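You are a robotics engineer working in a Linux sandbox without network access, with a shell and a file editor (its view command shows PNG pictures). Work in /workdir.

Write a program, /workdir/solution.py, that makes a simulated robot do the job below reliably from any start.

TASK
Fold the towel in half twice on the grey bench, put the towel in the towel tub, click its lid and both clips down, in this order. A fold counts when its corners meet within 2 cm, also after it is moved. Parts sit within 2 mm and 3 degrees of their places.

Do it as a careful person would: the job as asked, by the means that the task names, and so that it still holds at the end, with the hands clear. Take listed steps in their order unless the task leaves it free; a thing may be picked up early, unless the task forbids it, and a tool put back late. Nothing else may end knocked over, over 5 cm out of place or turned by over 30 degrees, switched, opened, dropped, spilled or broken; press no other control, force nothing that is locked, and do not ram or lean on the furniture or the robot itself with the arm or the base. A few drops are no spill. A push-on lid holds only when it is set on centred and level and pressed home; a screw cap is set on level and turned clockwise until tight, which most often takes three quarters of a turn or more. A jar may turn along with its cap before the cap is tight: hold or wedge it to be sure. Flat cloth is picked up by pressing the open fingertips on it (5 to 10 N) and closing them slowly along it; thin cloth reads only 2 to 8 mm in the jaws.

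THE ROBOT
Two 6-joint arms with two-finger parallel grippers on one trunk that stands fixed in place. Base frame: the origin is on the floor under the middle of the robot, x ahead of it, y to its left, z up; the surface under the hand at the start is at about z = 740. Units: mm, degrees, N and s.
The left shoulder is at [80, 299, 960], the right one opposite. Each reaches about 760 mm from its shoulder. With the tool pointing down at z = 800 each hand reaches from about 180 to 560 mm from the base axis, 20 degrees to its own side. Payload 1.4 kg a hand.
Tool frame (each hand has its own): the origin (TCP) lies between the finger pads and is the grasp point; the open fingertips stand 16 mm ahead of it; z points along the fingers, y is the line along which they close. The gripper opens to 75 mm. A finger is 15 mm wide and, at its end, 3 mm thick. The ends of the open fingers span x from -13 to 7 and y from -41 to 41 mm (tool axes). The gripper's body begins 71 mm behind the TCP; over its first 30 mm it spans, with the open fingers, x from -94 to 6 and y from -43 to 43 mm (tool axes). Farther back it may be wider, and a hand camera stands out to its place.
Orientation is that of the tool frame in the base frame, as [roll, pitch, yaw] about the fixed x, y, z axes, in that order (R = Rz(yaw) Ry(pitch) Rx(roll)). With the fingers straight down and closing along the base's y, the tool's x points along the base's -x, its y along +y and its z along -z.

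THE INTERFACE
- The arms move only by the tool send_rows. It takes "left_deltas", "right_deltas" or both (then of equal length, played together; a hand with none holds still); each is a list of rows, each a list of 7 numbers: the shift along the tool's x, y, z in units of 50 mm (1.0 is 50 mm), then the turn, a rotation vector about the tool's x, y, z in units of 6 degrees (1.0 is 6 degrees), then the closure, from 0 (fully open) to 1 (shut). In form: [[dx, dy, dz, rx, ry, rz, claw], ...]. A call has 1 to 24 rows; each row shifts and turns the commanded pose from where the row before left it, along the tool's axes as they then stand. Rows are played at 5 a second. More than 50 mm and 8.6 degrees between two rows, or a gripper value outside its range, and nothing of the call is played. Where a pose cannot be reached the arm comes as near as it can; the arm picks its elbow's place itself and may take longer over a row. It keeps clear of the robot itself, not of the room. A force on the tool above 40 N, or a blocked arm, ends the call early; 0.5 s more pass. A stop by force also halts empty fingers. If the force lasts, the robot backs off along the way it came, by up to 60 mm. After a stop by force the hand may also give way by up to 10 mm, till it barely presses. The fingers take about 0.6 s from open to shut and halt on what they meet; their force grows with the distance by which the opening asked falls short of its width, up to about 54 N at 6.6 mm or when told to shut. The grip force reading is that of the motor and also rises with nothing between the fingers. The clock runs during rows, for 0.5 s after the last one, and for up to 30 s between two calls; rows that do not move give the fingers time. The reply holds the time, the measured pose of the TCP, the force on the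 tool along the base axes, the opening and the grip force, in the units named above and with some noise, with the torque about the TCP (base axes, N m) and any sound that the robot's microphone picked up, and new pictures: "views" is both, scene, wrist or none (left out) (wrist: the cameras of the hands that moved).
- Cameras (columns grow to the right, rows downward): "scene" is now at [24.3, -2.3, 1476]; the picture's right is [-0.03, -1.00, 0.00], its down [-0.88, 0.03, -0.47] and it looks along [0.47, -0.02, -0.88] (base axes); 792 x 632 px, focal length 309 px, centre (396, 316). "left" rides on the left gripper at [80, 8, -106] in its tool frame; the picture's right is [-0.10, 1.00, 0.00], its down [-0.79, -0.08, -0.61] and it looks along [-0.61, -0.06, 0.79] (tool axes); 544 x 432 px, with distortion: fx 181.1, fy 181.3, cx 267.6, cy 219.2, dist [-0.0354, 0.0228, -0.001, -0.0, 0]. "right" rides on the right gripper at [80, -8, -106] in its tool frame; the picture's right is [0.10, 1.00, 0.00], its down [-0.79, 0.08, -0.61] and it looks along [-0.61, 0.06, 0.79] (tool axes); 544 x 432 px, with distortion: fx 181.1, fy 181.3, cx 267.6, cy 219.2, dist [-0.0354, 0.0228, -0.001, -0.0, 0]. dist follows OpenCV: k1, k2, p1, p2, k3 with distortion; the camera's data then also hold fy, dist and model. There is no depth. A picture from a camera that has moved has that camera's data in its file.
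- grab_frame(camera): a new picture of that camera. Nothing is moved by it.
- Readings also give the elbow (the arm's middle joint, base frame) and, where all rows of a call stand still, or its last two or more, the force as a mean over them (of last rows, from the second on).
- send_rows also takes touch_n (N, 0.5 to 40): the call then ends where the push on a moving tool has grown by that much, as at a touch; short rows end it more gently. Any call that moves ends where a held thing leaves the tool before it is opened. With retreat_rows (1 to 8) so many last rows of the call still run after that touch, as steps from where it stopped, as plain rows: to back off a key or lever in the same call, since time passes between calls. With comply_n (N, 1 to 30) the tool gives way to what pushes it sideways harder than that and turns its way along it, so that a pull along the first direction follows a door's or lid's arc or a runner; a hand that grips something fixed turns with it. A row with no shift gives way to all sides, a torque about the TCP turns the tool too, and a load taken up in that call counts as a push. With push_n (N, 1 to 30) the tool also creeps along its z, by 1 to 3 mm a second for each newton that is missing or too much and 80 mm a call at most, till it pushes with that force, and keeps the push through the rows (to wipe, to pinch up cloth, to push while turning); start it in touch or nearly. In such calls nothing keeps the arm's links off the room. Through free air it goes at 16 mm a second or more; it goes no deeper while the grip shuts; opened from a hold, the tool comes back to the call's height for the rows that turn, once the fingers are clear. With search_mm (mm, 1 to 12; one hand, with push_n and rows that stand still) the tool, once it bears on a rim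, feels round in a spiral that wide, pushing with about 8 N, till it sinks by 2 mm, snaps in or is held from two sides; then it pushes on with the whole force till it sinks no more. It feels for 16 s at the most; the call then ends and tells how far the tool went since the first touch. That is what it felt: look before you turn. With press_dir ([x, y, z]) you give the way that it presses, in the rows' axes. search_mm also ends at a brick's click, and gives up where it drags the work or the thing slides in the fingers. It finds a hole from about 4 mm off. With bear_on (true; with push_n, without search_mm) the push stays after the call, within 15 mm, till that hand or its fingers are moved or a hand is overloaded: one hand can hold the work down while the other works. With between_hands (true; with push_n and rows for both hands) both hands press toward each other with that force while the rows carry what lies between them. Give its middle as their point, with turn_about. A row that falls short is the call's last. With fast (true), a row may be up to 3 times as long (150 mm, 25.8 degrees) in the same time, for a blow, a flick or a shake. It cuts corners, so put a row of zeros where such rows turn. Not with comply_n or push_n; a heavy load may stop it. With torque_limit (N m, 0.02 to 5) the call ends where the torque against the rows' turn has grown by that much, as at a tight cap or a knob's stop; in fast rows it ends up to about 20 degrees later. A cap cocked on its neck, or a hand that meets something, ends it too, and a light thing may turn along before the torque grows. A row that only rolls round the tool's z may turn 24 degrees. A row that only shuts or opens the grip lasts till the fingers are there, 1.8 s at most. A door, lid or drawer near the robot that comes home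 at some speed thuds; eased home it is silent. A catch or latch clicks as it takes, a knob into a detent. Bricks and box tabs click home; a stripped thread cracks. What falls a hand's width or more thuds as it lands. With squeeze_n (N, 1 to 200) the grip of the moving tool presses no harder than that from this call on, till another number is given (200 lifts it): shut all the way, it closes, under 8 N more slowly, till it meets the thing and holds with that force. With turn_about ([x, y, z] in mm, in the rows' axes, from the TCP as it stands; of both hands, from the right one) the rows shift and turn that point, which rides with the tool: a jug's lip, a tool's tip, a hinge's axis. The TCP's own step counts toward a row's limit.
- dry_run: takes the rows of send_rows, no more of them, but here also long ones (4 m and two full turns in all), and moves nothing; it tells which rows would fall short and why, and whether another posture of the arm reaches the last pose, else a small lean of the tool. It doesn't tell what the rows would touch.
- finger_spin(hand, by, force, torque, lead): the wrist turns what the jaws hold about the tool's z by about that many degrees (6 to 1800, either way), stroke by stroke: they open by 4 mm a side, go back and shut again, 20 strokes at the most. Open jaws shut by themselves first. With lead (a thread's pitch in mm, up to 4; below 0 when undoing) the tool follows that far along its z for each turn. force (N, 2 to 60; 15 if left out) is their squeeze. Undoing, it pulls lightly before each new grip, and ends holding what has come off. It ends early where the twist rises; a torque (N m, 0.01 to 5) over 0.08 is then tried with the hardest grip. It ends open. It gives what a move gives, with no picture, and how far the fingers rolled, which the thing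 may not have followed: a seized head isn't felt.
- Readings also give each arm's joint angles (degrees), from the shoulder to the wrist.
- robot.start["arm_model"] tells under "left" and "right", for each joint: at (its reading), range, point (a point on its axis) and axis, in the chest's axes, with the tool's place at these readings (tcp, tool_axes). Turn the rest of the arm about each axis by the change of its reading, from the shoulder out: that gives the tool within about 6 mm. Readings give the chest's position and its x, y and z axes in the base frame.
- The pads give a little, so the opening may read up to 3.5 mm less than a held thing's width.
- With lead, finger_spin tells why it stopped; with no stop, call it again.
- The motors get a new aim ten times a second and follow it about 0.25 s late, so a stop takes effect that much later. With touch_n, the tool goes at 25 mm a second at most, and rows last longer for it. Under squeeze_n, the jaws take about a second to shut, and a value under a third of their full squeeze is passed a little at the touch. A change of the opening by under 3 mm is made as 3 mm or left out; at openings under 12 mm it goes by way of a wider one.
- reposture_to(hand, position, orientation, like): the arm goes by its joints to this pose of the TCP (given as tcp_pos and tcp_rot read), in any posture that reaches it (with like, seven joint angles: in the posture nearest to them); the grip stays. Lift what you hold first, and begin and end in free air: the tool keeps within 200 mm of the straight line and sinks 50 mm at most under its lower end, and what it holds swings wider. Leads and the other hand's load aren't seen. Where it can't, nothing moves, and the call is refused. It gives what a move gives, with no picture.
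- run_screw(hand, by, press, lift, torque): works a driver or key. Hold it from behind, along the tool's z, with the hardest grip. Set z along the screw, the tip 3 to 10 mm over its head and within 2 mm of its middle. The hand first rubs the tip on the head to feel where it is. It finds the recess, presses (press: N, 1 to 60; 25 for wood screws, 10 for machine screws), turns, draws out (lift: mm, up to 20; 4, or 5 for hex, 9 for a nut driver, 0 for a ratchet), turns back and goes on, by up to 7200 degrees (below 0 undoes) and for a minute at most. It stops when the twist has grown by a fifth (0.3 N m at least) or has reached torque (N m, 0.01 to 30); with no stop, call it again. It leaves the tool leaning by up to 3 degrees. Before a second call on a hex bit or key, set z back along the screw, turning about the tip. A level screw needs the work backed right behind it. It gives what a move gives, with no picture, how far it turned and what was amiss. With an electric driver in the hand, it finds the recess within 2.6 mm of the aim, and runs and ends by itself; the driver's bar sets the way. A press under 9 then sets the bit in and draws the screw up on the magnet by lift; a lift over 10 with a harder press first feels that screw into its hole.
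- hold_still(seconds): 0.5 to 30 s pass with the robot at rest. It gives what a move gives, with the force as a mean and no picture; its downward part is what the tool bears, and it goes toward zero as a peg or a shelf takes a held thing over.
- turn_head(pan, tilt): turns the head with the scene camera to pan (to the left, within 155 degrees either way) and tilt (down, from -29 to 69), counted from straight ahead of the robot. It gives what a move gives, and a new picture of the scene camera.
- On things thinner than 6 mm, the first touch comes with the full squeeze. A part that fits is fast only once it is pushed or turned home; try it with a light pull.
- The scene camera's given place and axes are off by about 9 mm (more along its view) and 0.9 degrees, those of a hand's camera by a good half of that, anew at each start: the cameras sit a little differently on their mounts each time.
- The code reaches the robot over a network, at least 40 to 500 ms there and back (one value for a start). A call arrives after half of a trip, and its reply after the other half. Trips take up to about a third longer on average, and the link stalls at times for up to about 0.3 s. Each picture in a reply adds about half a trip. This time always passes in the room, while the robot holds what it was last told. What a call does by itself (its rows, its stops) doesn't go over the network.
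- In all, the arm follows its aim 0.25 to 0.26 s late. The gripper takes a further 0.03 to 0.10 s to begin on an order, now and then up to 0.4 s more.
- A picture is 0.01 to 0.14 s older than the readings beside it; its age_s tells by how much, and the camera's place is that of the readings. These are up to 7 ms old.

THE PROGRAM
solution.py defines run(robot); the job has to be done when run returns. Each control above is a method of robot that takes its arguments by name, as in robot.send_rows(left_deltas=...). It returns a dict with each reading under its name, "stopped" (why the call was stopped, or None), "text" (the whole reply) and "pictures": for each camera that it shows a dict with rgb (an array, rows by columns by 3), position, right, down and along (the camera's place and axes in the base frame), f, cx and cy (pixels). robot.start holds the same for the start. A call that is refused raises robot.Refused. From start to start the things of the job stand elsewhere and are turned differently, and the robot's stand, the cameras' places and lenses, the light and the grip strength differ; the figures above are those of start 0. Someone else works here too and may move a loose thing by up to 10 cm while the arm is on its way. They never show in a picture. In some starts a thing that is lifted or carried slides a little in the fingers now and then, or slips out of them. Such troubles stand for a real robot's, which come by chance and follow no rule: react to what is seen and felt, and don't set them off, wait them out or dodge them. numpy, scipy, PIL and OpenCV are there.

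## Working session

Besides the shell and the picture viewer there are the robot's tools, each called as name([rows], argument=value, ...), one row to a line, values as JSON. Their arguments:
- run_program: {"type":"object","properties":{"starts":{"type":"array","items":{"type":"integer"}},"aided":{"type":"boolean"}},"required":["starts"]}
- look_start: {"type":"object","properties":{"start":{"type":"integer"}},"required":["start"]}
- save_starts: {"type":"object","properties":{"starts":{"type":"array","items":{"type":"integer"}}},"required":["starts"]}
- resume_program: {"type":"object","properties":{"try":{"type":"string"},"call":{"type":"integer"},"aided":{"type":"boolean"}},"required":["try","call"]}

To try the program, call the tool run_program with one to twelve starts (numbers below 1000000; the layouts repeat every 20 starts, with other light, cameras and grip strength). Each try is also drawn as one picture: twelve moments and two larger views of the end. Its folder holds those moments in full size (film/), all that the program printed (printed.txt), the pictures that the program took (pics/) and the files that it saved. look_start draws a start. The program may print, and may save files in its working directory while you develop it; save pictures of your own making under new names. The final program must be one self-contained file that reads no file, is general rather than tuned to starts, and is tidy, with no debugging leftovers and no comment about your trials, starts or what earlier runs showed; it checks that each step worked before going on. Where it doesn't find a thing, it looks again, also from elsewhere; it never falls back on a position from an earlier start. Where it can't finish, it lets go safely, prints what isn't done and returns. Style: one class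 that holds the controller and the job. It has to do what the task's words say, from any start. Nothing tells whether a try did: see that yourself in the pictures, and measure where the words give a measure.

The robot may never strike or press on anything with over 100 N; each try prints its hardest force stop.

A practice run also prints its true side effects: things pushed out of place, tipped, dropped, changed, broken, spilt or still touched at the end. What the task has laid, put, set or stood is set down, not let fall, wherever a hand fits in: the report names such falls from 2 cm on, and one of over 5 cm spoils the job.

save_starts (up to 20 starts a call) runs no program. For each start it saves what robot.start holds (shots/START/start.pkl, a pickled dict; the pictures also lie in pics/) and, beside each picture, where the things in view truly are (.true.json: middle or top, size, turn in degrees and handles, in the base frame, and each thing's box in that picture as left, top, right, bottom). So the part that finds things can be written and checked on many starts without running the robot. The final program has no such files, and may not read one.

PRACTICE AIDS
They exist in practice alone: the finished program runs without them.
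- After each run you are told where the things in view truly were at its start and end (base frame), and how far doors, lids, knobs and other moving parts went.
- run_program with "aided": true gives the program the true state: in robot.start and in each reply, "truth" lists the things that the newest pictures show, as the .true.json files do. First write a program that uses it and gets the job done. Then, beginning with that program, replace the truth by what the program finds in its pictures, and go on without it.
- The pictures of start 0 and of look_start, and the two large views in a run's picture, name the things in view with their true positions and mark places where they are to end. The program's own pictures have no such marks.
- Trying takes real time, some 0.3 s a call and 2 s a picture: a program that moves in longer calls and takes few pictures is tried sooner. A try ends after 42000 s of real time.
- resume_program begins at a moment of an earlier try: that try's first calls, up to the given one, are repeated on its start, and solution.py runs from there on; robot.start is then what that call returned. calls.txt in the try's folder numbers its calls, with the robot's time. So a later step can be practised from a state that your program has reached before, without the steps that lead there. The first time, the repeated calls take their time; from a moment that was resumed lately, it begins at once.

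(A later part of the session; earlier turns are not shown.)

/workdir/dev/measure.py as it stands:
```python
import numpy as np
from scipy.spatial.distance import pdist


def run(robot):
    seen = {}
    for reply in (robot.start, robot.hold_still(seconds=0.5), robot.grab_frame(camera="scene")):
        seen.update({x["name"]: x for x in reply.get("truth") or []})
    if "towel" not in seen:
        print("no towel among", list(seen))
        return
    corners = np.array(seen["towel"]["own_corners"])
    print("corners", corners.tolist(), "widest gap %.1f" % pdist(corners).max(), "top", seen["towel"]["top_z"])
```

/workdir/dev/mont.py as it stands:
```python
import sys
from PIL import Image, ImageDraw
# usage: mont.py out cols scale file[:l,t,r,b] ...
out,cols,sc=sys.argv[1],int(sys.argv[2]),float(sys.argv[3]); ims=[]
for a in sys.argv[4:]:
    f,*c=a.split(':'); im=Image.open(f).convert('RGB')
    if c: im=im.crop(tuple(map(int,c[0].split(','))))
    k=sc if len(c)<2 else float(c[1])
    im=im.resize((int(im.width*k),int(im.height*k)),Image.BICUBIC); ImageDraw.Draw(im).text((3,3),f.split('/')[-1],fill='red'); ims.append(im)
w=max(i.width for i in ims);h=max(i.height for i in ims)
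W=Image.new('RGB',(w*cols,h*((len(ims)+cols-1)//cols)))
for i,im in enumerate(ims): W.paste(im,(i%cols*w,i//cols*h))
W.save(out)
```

View /workdir/pics/z.png

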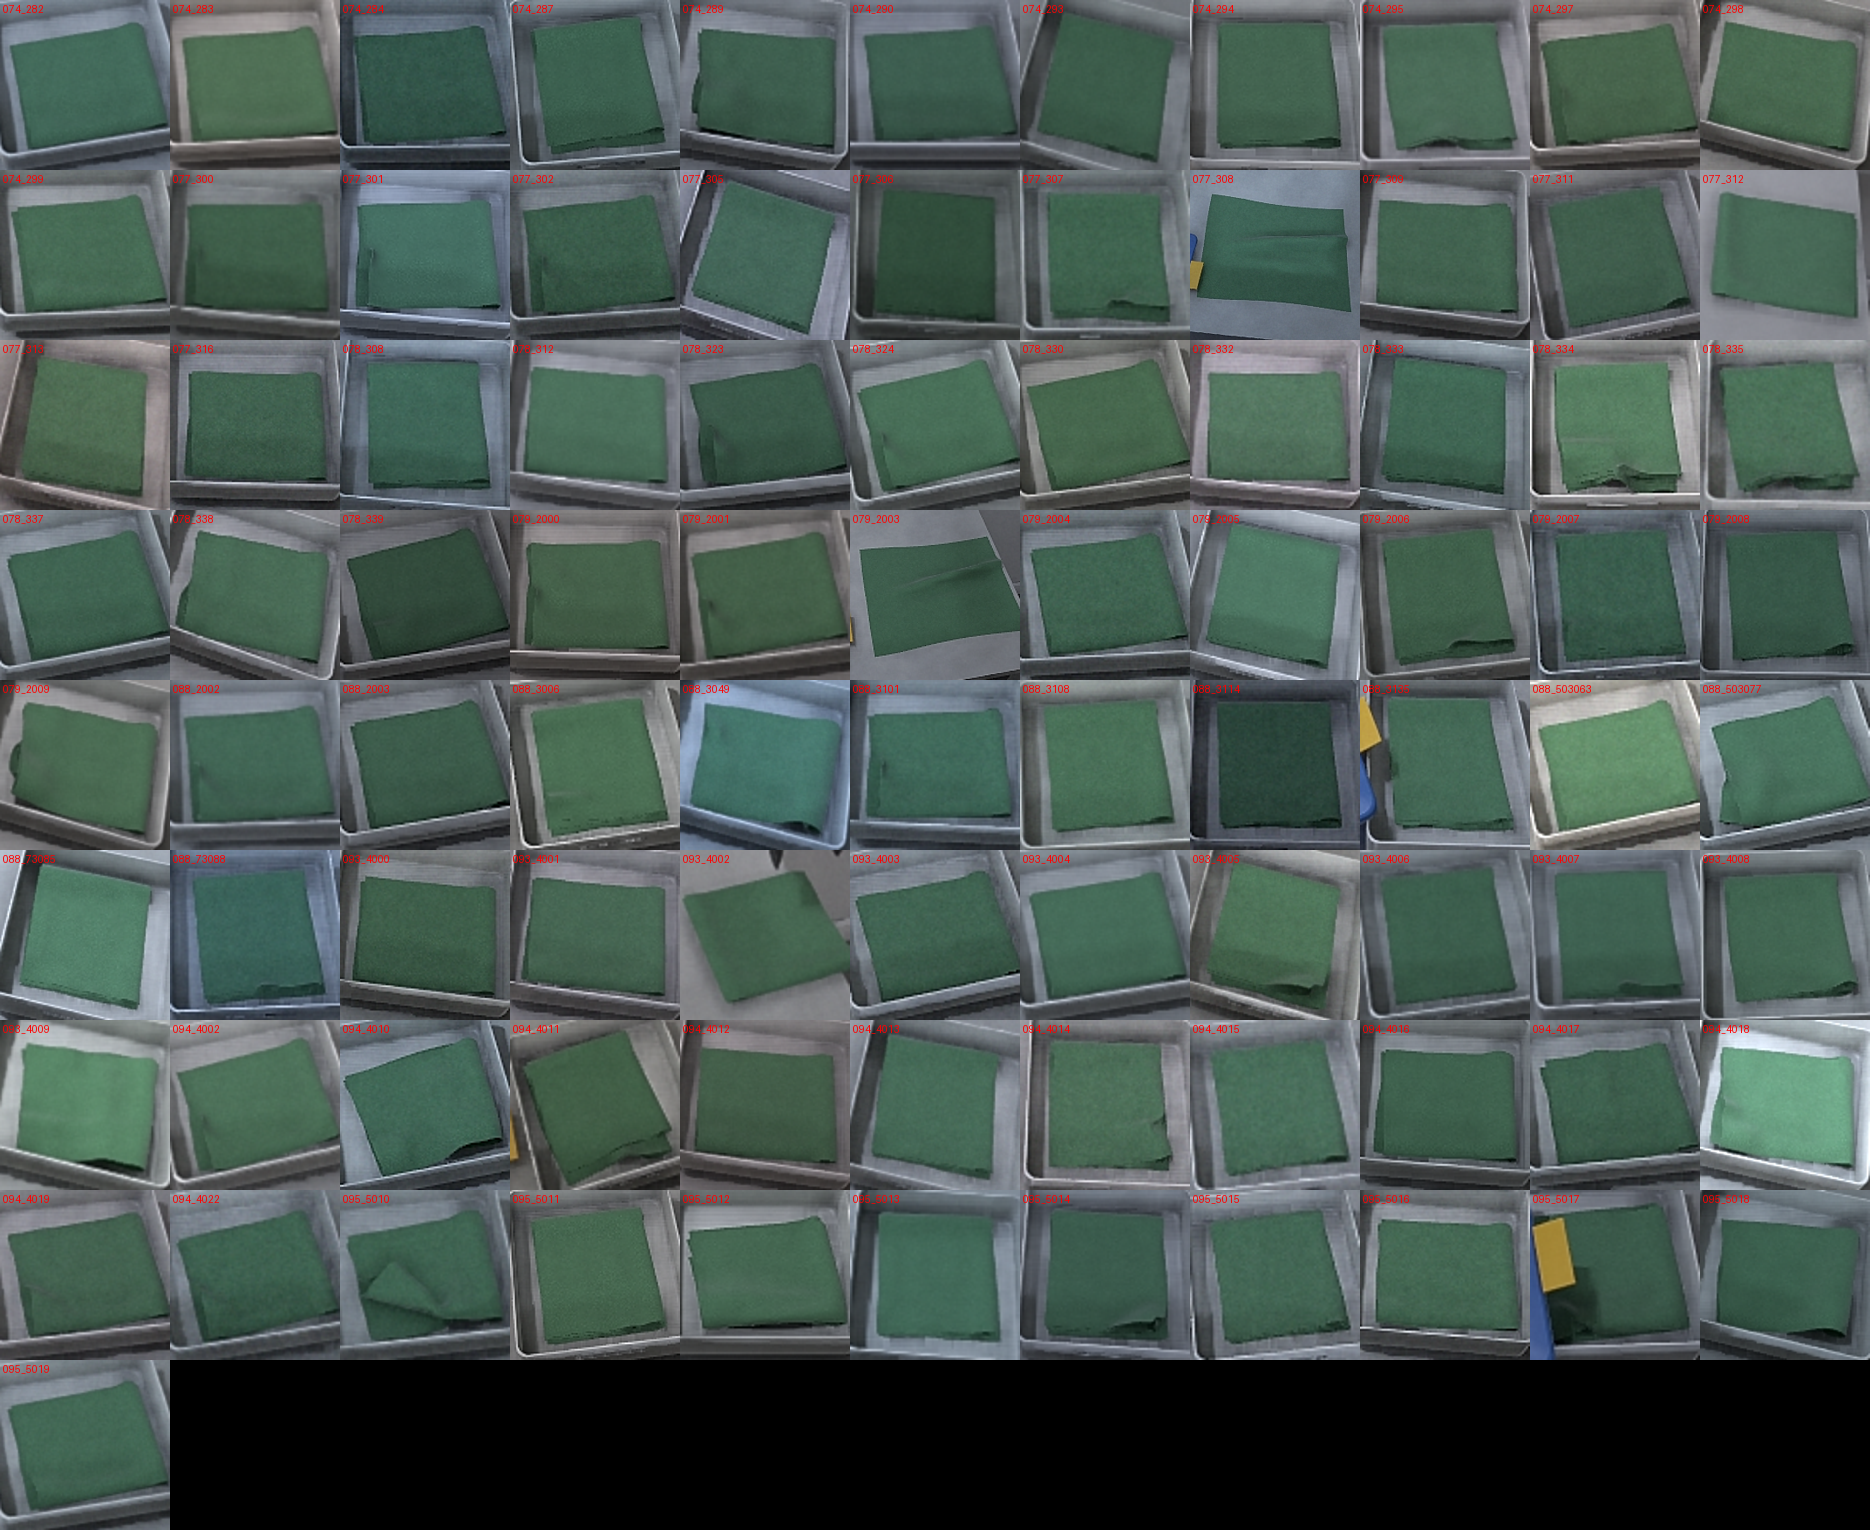

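```bash
cd /workdir/runs/095_start5010; ls pics | grep png | sed 's/.png//' | tr '\n' ' '; ls film; sed -n '44,72p' calls.txt | tr '\n' ';'; cd pics; f=($(ls *.png)); python3 ../../../dev/mont.py /workdir/pics/z.png 3 1 ${f[19]} ${f[20]} ${f[21]}:200,170,744,602 ${f[23]} ${f[24]}:400,170,672,386:2 ${f[25]}:300,170,572,386:2
```

```text
000_left 000_right 000_scene 002_scene 005_left 006_right 013_left 014_right 016_left 017_right 020_left 022_left 025_left 027_left 028_right 037_right 046_right 048_right 053_right 058_right 066_right 067_scene 069_left 083_left 085_scene 087_scene 093_scene 095_left 097_left 100_left 101_scene 103_left 104_scene 109_left 110_scene 112_left 114_left 117_left 128_right 139_left 142_left 144_left 00_0s.png
01_20s.png
02_44s.png
03_67s.png
04_84s.png
05_109s.png
06_124s.png
07_153s.png
08_170s.png
09_186s.png
10_224s.png
11_263s.png
44 99.9 s grab_frame;45 103.5 s send_rows;46 109.0 s send_rows;47 112.3 s send_rows;48 116.1 s send_rows;49 116.2 s grab_frame;50 116.3 s grab_frame;51 120.6 s send_rows;52 120.6 s grab_frame;53 124.1 s send_rows;54 126.7 s send_rows;55 132.0 s send_rows;56 134.8 s send_rows;57 135.8 s send_rows;58 140.0 s send_rows;59 145.4 s send_rows;60 146.6 s send_rows;61 149.0 s send_rows;62 149.0 s grab_frame;63 152.9 s send_rows;64 153.0 s grab_frame;65 155.8 s send_rows;66 155.8 s grab_frame;67 161.5 s send_rows;68 162.7 s send_rows;69 165.9 s send_rows;70 170.1 s send_rows;71 170.2 s grab_frame;72 175.7 s send_rows;
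```

View /workdir/pics/z.png

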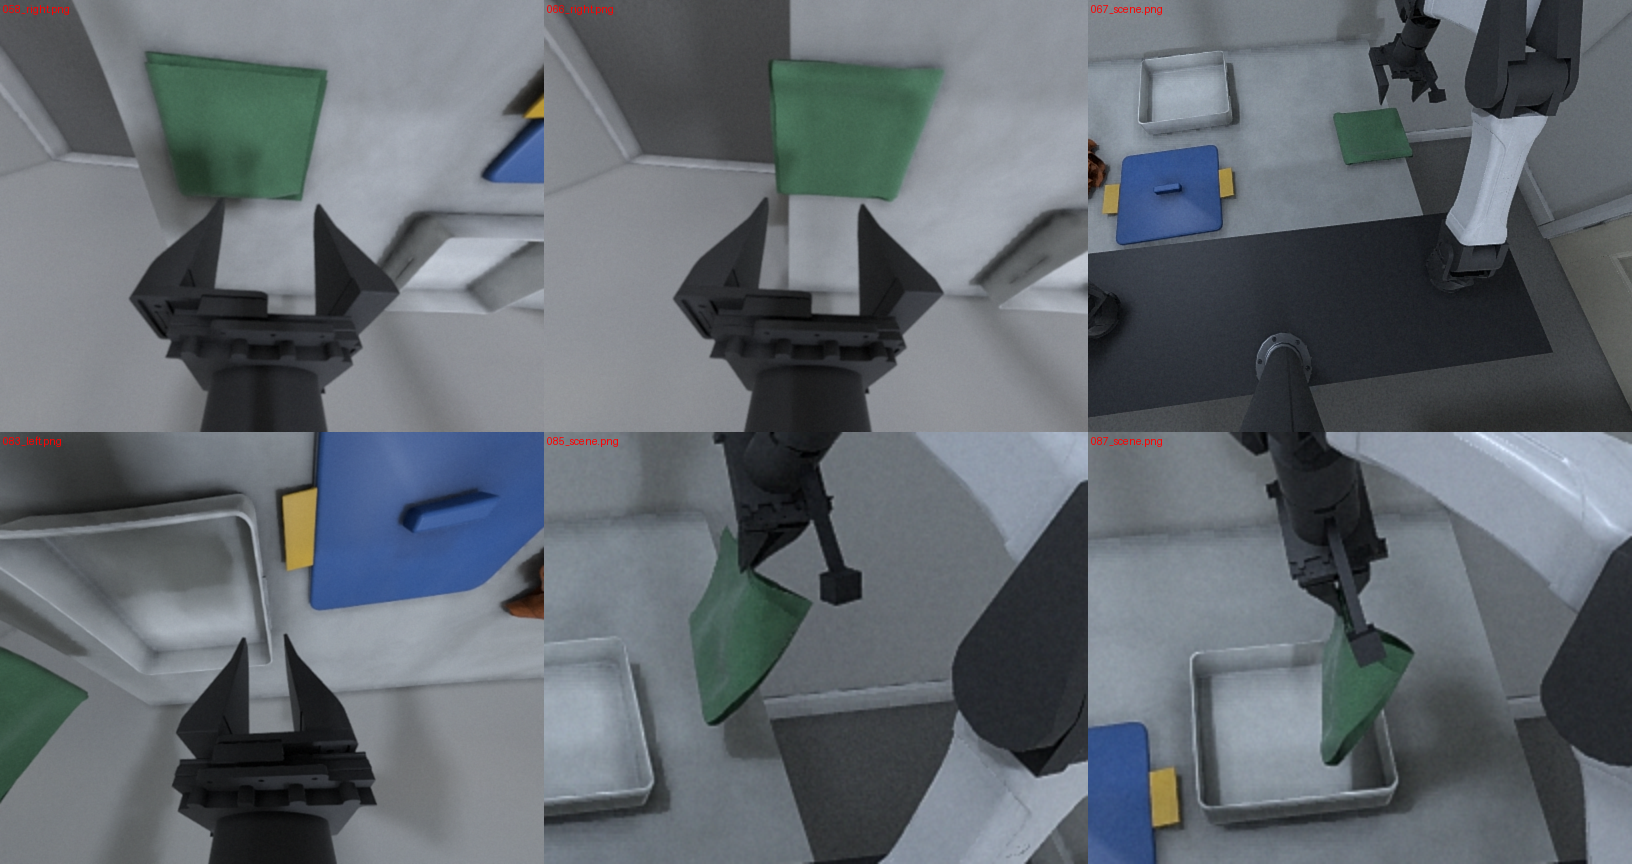

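```bash
cd /workdir/dev; cp measure.py ../solution.py
```

```text
(no output)
```

resume_program(try="095_start5014", call=143, aided=true)

```text
start 5014: the program ran to its end; ended at 331 s after 2 calls; force stops 0; side effects: none; picture: runs/097_start5014/film.png
truly, at the start (base frame, mm): towel middle [414.0, -149.0, 742.0], its own corners [[266.0, -321.0, 743.0], [546.0, -330.0, 741.0], [569.0, 21.0, 741.0], [274.0, 32.0, 741.0]], 94% lying open; grey bench top [519.0, 300.0, 740.0], turned -90.0 degrees; towel tub top [643.0, 203.0, 744.0], turned -171.0 degrees; towel tub middle [643.0, 203.0, 769.0], turned -171.0 degrees; blue tub lid middle [380.0, 209.0, 758.0], turned -91.0 degrees; crumpled t-shirt middle [422.0, 495.0, 770.0], its own corners (two of the hem, then the upper outer ends) [[345.0, 515.0, 742.0], [411.0, 466.0, 744.0], [410.0, 409.0, 741.0], [367.0, 584.0, 741.0]], the middle of its top edge [521.0, 470.0, 749.0], 18% lying open; right tub clip middle [378.0, 76.0, 754.0], turned to 99.9 degrees (shut 0.0, open 100.0); left tub clip middle [383.0, 341.0, 754.0], turned to 99.9 degrees (shut 0.0, open 100.0); folded orange t-shirt middle [422.0, 785.0, 771.0], turned -89.0 degrees; folded orange t-shirt middle [431.0, 778.0, 750.0], turned -91.0 degrees
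truly, at the end (base frame, mm): towel middle [642.0, 189.0, 748.0], its own corners [[542.0, 244.0, 749.0], [543.0, 239.0, 745.0], [553.0, 250.0, 752.0], [549.0, 247.0, 750.0]], 27% lying open; grey bench top [519.0, 300.0, 740.0], turned -90.0 degrees; towel tub middle [634.0, 189.0, 769.0], turned -172.0 degrees; blue tub lid middle [634.0, 189.0, 808.0], turned 8.0 degrees; crumpled t-shirt middle [422.0, 495.0, 770.0], its own corners (two of the hem, then the upper outer ends) [[345.0, 515.0, 742.0], [411.0, 466.0, 744.0], [410.0, 409.0, 741.0], [367.0, 584.0, 741.0]], the middle of its top edge [521.0, 470.0, 749.0], 18% lying open; folded orange t-shirt middle [422.0, 785.0, 771.0], turned -89.0 degrees; folded orange t-shirt middle [431.0, 778.0, 750.0], turned -91.0 degrees
truly, parts that move: right tub clip turns from 0 (shut) to 100 (open) degrees: 99.9 at the start, -0 to 99.9 on the way, -0 at the end; left tub clip turns from 0 (shut) to 100 (open) degrees: 99.9 at the start, -0 to 99.9 on the way, -0 at the end; mailer front wall turns from 90 (shut) to 0 (open) degrees: 0 at the start, 0 to 0 on the way, 0 at the end
corners [[542.0, 244.0, 749.0], [543.0, 239.0, 745.0], [553.0, 250.0, 752.0], [549.0, 247.0, 750.0]] widest gap 16.4 top 773.0
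```

resume_program(try="095_start5012", call=159, aided=true)

```text
start 5012: the program ran to its end; ended at 375 s after 2 calls; force stops 0; side effects: none; picture: runs/098_start5012/film.png
truly, at the start (base frame, mm): towel middle [360.0, -105.0, 742.0], its own corners [[204.0, -270.0, 743.0], [483.0, -292.0, 741.0], [522.0, 57.0, 741.0], [228.0, 82.0, 741.0]], 94% lying open; grey bench top [469.0, 350.0, 740.0], turned -90.0 degrees; towel tub top [602.0, 313.0, 744.0], turned -81.0 degrees; towel tub middle [602.0, 313.0, 769.0], turned -81.0 degrees; blue tub lid middle [350.0, 229.0, 758.0], turned -92.0 degrees; left tub clip middle [355.0, 362.0, 754.0], turned to 99.9 degrees (shut 0.0, open 100.0); right tub clip middle [345.0, 97.0, 754.0], turned to 99.9 degrees (shut 0.0, open 100.0); crumpled t-shirt middle [372.0, 545.0, 770.0], its own corners (two of the hem, then the upper outer ends) [[295.0, 565.0, 742.0], [361.0, 516.0, 744.0], [360.0, 459.0, 741.0], [317.0, 634.0, 741.0]], the middle of its top edge [471.0, 520.0, 749.0], 18% lying open
truly, at the end (base frame, mm): towel middle [585.0, 305.0, 751.0], its own corners [[621.0, 409.0, 747.0], [597.0, 403.0, 745.0], [631.0, 402.0, 750.0], [634.0, 408.0, 748.0]], 25% lying open; grey bench top [469.0, 350.0, 740.0], turned -90.0 degrees; towel tub top [586.0, 318.0, 744.0], turned -81.0 degrees; towel tub middle [586.0, 318.0, 769.0], turned -81.0 degrees; blue tub lid middle [586.0, 318.0, 808.0], turned -80.0 degrees; crumpled t-shirt middle [372.0, 545.0, 770.0], its own corners (two of the hem, then the upper outer ends) [[295.0, 565.0, 742.0], [361.0, 516.0, 744.0], [360.0, 459.0, 741.0], [317.0, 634.0, 741.0]], the middle of its top edge [471.0, 520.0, 749.0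], 18% lying open; folded orange t-shirt middle [372.0, 835.0, 771.0], turned -89.0 degrees; folded orange t-shirt middle [381.0, 828.0, 750.0], turned -91.0 degrees; left tub clip middle [566.0, 436.0, 785.0], turned to -0.0 degrees (shut 0.0, open 100.0)
truly, parts that move: left tub clip turns from 0 (shut) to 100 (open) degrees: 99.9 at the start, -0 to 99.9 on the way, -0 at the end; right tub clip turns from 0 (shut) to 100 (open) degrees: 99.9 at the start, -0 to 99.9 on the way, -0 at the end
corners [[621.0, 409.0, 747.0], [597.0, 403.0, 745.0], [631.0, 402.0, 750.0], [634.0, 408.0, 748.0]] widest gap 37.5 top 767.0
```

resume_program(try="095_start5011", call=156, aided=true)

```text
start 5011: the program ran to its end; ended at 367 s after 2 calls; force stops 0; side effects: none; picture: runs/099_start5011/film.png
truly, at the start (base frame, mm): towel middle [461.0, -158.0, 742.0], its own corners [[324.0, -340.0, 743.0], [605.0, -330.0, 741.0], [604.0, 22.0, 741.0], [309.0, 13.0, 741.0]], 94% lying open; grey bench top [519.0, 300.0, 740.0], turned -90.0 degrees; towel tub top [653.0, 190.0, 744.0], turned -9.0 degrees; towel tub middle [653.0, 190.0, 769.0], turned -9.0 degrees; blue tub lid middle [387.0, 178.0, 758.0], turned -91.0 degrees; right tub clip middle [384.0, 46.0, 754.0], turned to 99.9 degrees (shut 0.0, open 100.0); left tub clip middle [389.0, 311.0, 754.0], turned to 99.9 degrees (shut 0.0, open 100.0); crumpled t-shirt middle [422.0, 495.0, 770.0], its own corners (two of the hem, then the upper outer ends) [[345.0, 515.0, 742.0], [411.0, 466.0, 744.0], [410.0, 409.0, 741.0], [367.0, 584.0, 741.0]], the middle of its top edge [521.0, 470.0, 749.0], 18% lying open
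truly, at the end (base frame, mm): towel middle [653.0, 176.0, 748.0], its own corners [[578.0, 261.0, 750.0], [577.0, 254.0, 745.0], [585.0, 258.0, 752.0], [584.0, 262.0, 751.0]], 27% lying open; grey bench top [519.0, 300.0, 740.0], turned -90.0 degrees; towel tub top [645.0, 175.0, 744.0], turned -11.0 degrees; towel tub middle [645.0, 175.0, 769.0], turned -11.0 degrees; blue tub lid middle [645.0, 175.0, 808.0], turned -10.0 degrees; crumpled t-shirt middle [422.0, 495.0, 770.0], its own corners (two of the hem, then the upper outer ends) [[345.0, 515.0, 742.0], [411.0, 466.0, 744.0], [410.0, 409.0, 741.0], [367.0, 584.0, 741.0]], the middle of its top edge [521.0, 470.0, 749.0], 18% lying open; folded orange t-shirt middle [422.0, 785.0, 771.0], turned -89.0 degrees; folded orange t-shirt middle [431.0, 778.0, 750.0], turned -91.0 degrees
truly, parts that move: right tub clip turns from 0 (shut) to 100 (open) degrees: 99.9 at the start, -0 to 99.9 on the way, -0 at the end; left tub clip turns from 0 (shut) to 100 (open) degrees: 99.9 at the start, -0 to 99.9 on the way, -0 at the end; mailer front wall turns from 90 (shut) to 0 (open) degrees: 0 at the start, 0 to 0 on the way, 0 at the end
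corners [[578.0, 261.0, 750.0], [577.0, 254.0, 745.0], [585.0, 258.0, 752.0], [584.0, 262.0, 751.0]] widest gap 12.2 top 759.0
```

```bash
cd /workdir/dev; cp clean_095.py ../solution.py; cd /workdir/runs/095_start5012; cat calls.txt | sed -n '20,115p' | awk '{printf "%s:%s%s ", $1,$2,substr($4,1,1)}'; cd pics; f=($(ls *.png)); echo; echo ${f[@]:8:28}; python3 ../../../dev/mont.py /workdir/pics/z.png 5 0.68 ${f[@]:9:13} ${f[@]:24:7}
```

```text
20:45.0s 21:49.3s 22:52.3s 23:57.7s 24:61.8s 25:62.0g 26:64.9s 27:68.1s 28:71.0s 29:72.2s 30:76.5s 31:76.7g 32:81.8s 33:82.0g 34:87.7s 35:91.2s 36:91.5g 37:93.7s 38:96.2s 39:98.8s 40:99.0g 41:102.8s 42:108.4s 43:112.3s 44:116.3s 45:116.5g 46:118.5s 47:122.1s 48:124.0s 49:124.2g 50:126.3s 51:130.3s 52:132.2s 53:132.4g 54:134.5s 55:138.4s 56:140.3s 57:140.5g 58:140.9g 59:145.2s 60:145.4g 61:148.8s 62:150.7s 63:154.6s 64:156.6s 65:156.8g 66:158.8s 67:163.2s 68:165.1s 69:165.3g 70:167.4s 71:171.9s 72:173.9s 73:174.1g 74:177.2s 75:182.3s 76:185.2s 77:187.5s 78:191.3s 79:191.5g 80:193.6s 81:197.9s 82:199.9s 83:200.1g 84:202.0s 85:205.9s 86:208.0s 87:208.2g 88:210.1s 89:213.7s 90:215.8s 91:217.3s 92:217.6g 93:220.5s 94:225.4s 95:228.4s 96:229.5s 97:234.0s 98:239.6s 99:242.5s 100:245.1s 101:245.3g 102:249.4s 103:249.6g 104:252.8s 105:253.0g 106:258.8s 107:260.5s 108:264.0s 109:268.4s 110:268.6g 111:274.2s 112:274.4g 113:277.6s 114:277.8g 115:283.3s 
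017_left.png 018_right.png 020_right.png 023_left.png 024_right.png 033_right.png 042_right.png 045_right.png 049_right.png 055_right.png 062_right.png 067_right.png 072_right.png 077_right.png 078_scene.png 080_left.png 086_right.png 092_right.png 097_right.png 104_right.png 109_right.png 113_right.png 119_right.png 130_left.png 132_scene.png 134_scene.png 140_scene.png 142_left.png
```

View /workdir/pics/z.png

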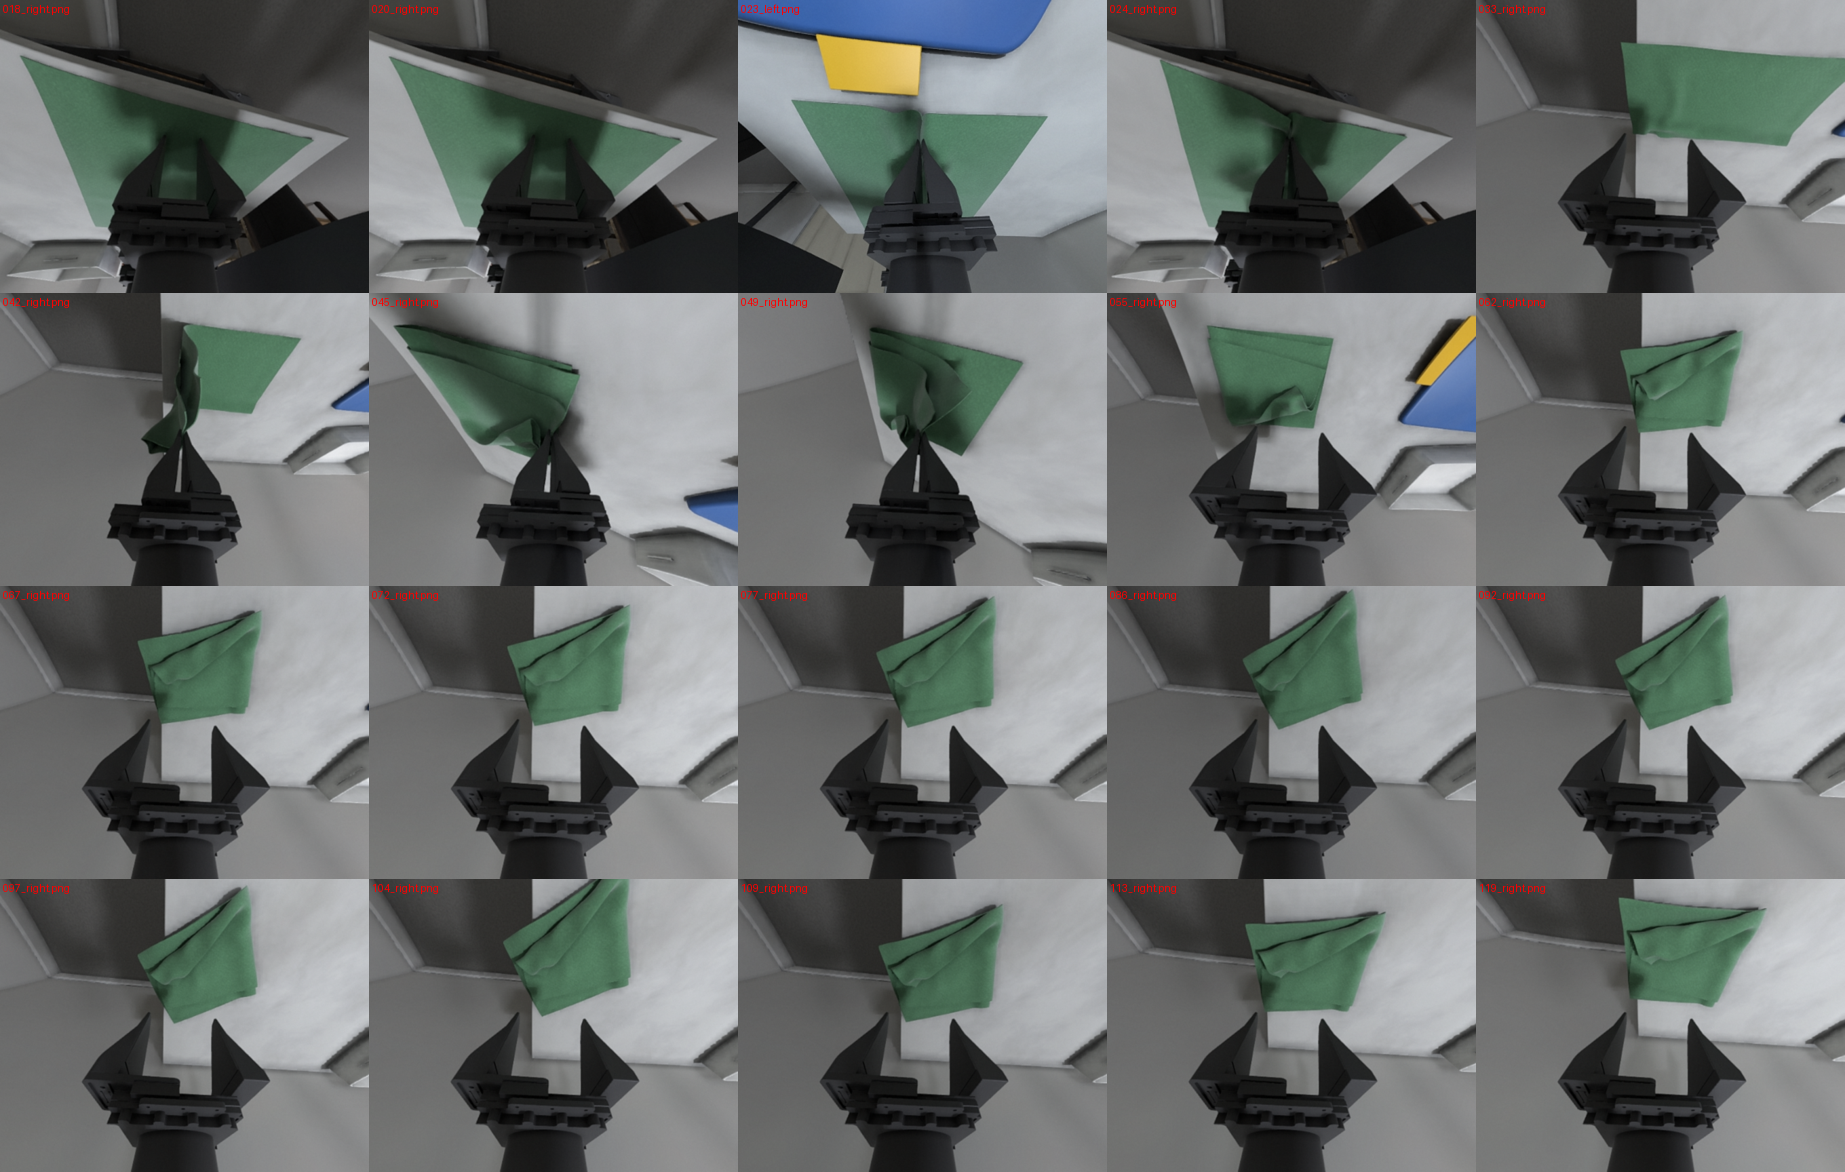

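```bash
cd /workdir; md5sum solution.py dev/clean_095.py; wc -l solution.py dev/core.py dev/job.py; ls runs | tail -30; cat dev/mk.sh; cat dev/measure.py
```

```text
4766dbc96cb35c6001ce009b09f9d9a0  solution.py
4766dbc96cb35c6001ce009b09f9d9a0  dev/clean_095.py
  1323 solution.py
   611 dev/core.py
   712 dev/job.py
  2646 total
093_start4006
093_start4007
093_start4008
093_start4009
094_start4002
094_start4010
094_start4011
094_start4012
094_start4013
094_start4014
094_start4015
094_start4016
094_start4017
094_start4018
094_start4019
094_start4022
095_start5010
095_start5011
095_start5012
095_start5013
095_start5014
095_start5015
095_start5016
095_start5017
095_start5018
095_start5019
096_start5010
097_start5014
098_start5012
099_start5011
cd /workdir/dev
if [ -z "$1" ]; then cat core.py job.py > ../solution.py; else cat core.py job.py dbg.py arm0.py ids.py $@ > ../solution.py; fi; python3 -m py_compile ../solution.py; date
import numpy as np
from scipy.spatial.distance import pdist


def run(robot):
    seen = {}
    for reply in (robot.start, robot.hold_still(seconds=0.5), robot.grab_frame(camera="scene")):
        seen.update({x["name"]: x for x in reply.get("truth") or []})
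    if "towel" not in seen:
        print("no towel among", list(seen))
        return
    corners = np.array(seen["towel"]["own_corners"])
    print("corners", corners.tolist(), "widest gap %.1f" % pdist(corners).max(), "top", seen["towel"]["top_z"])
```

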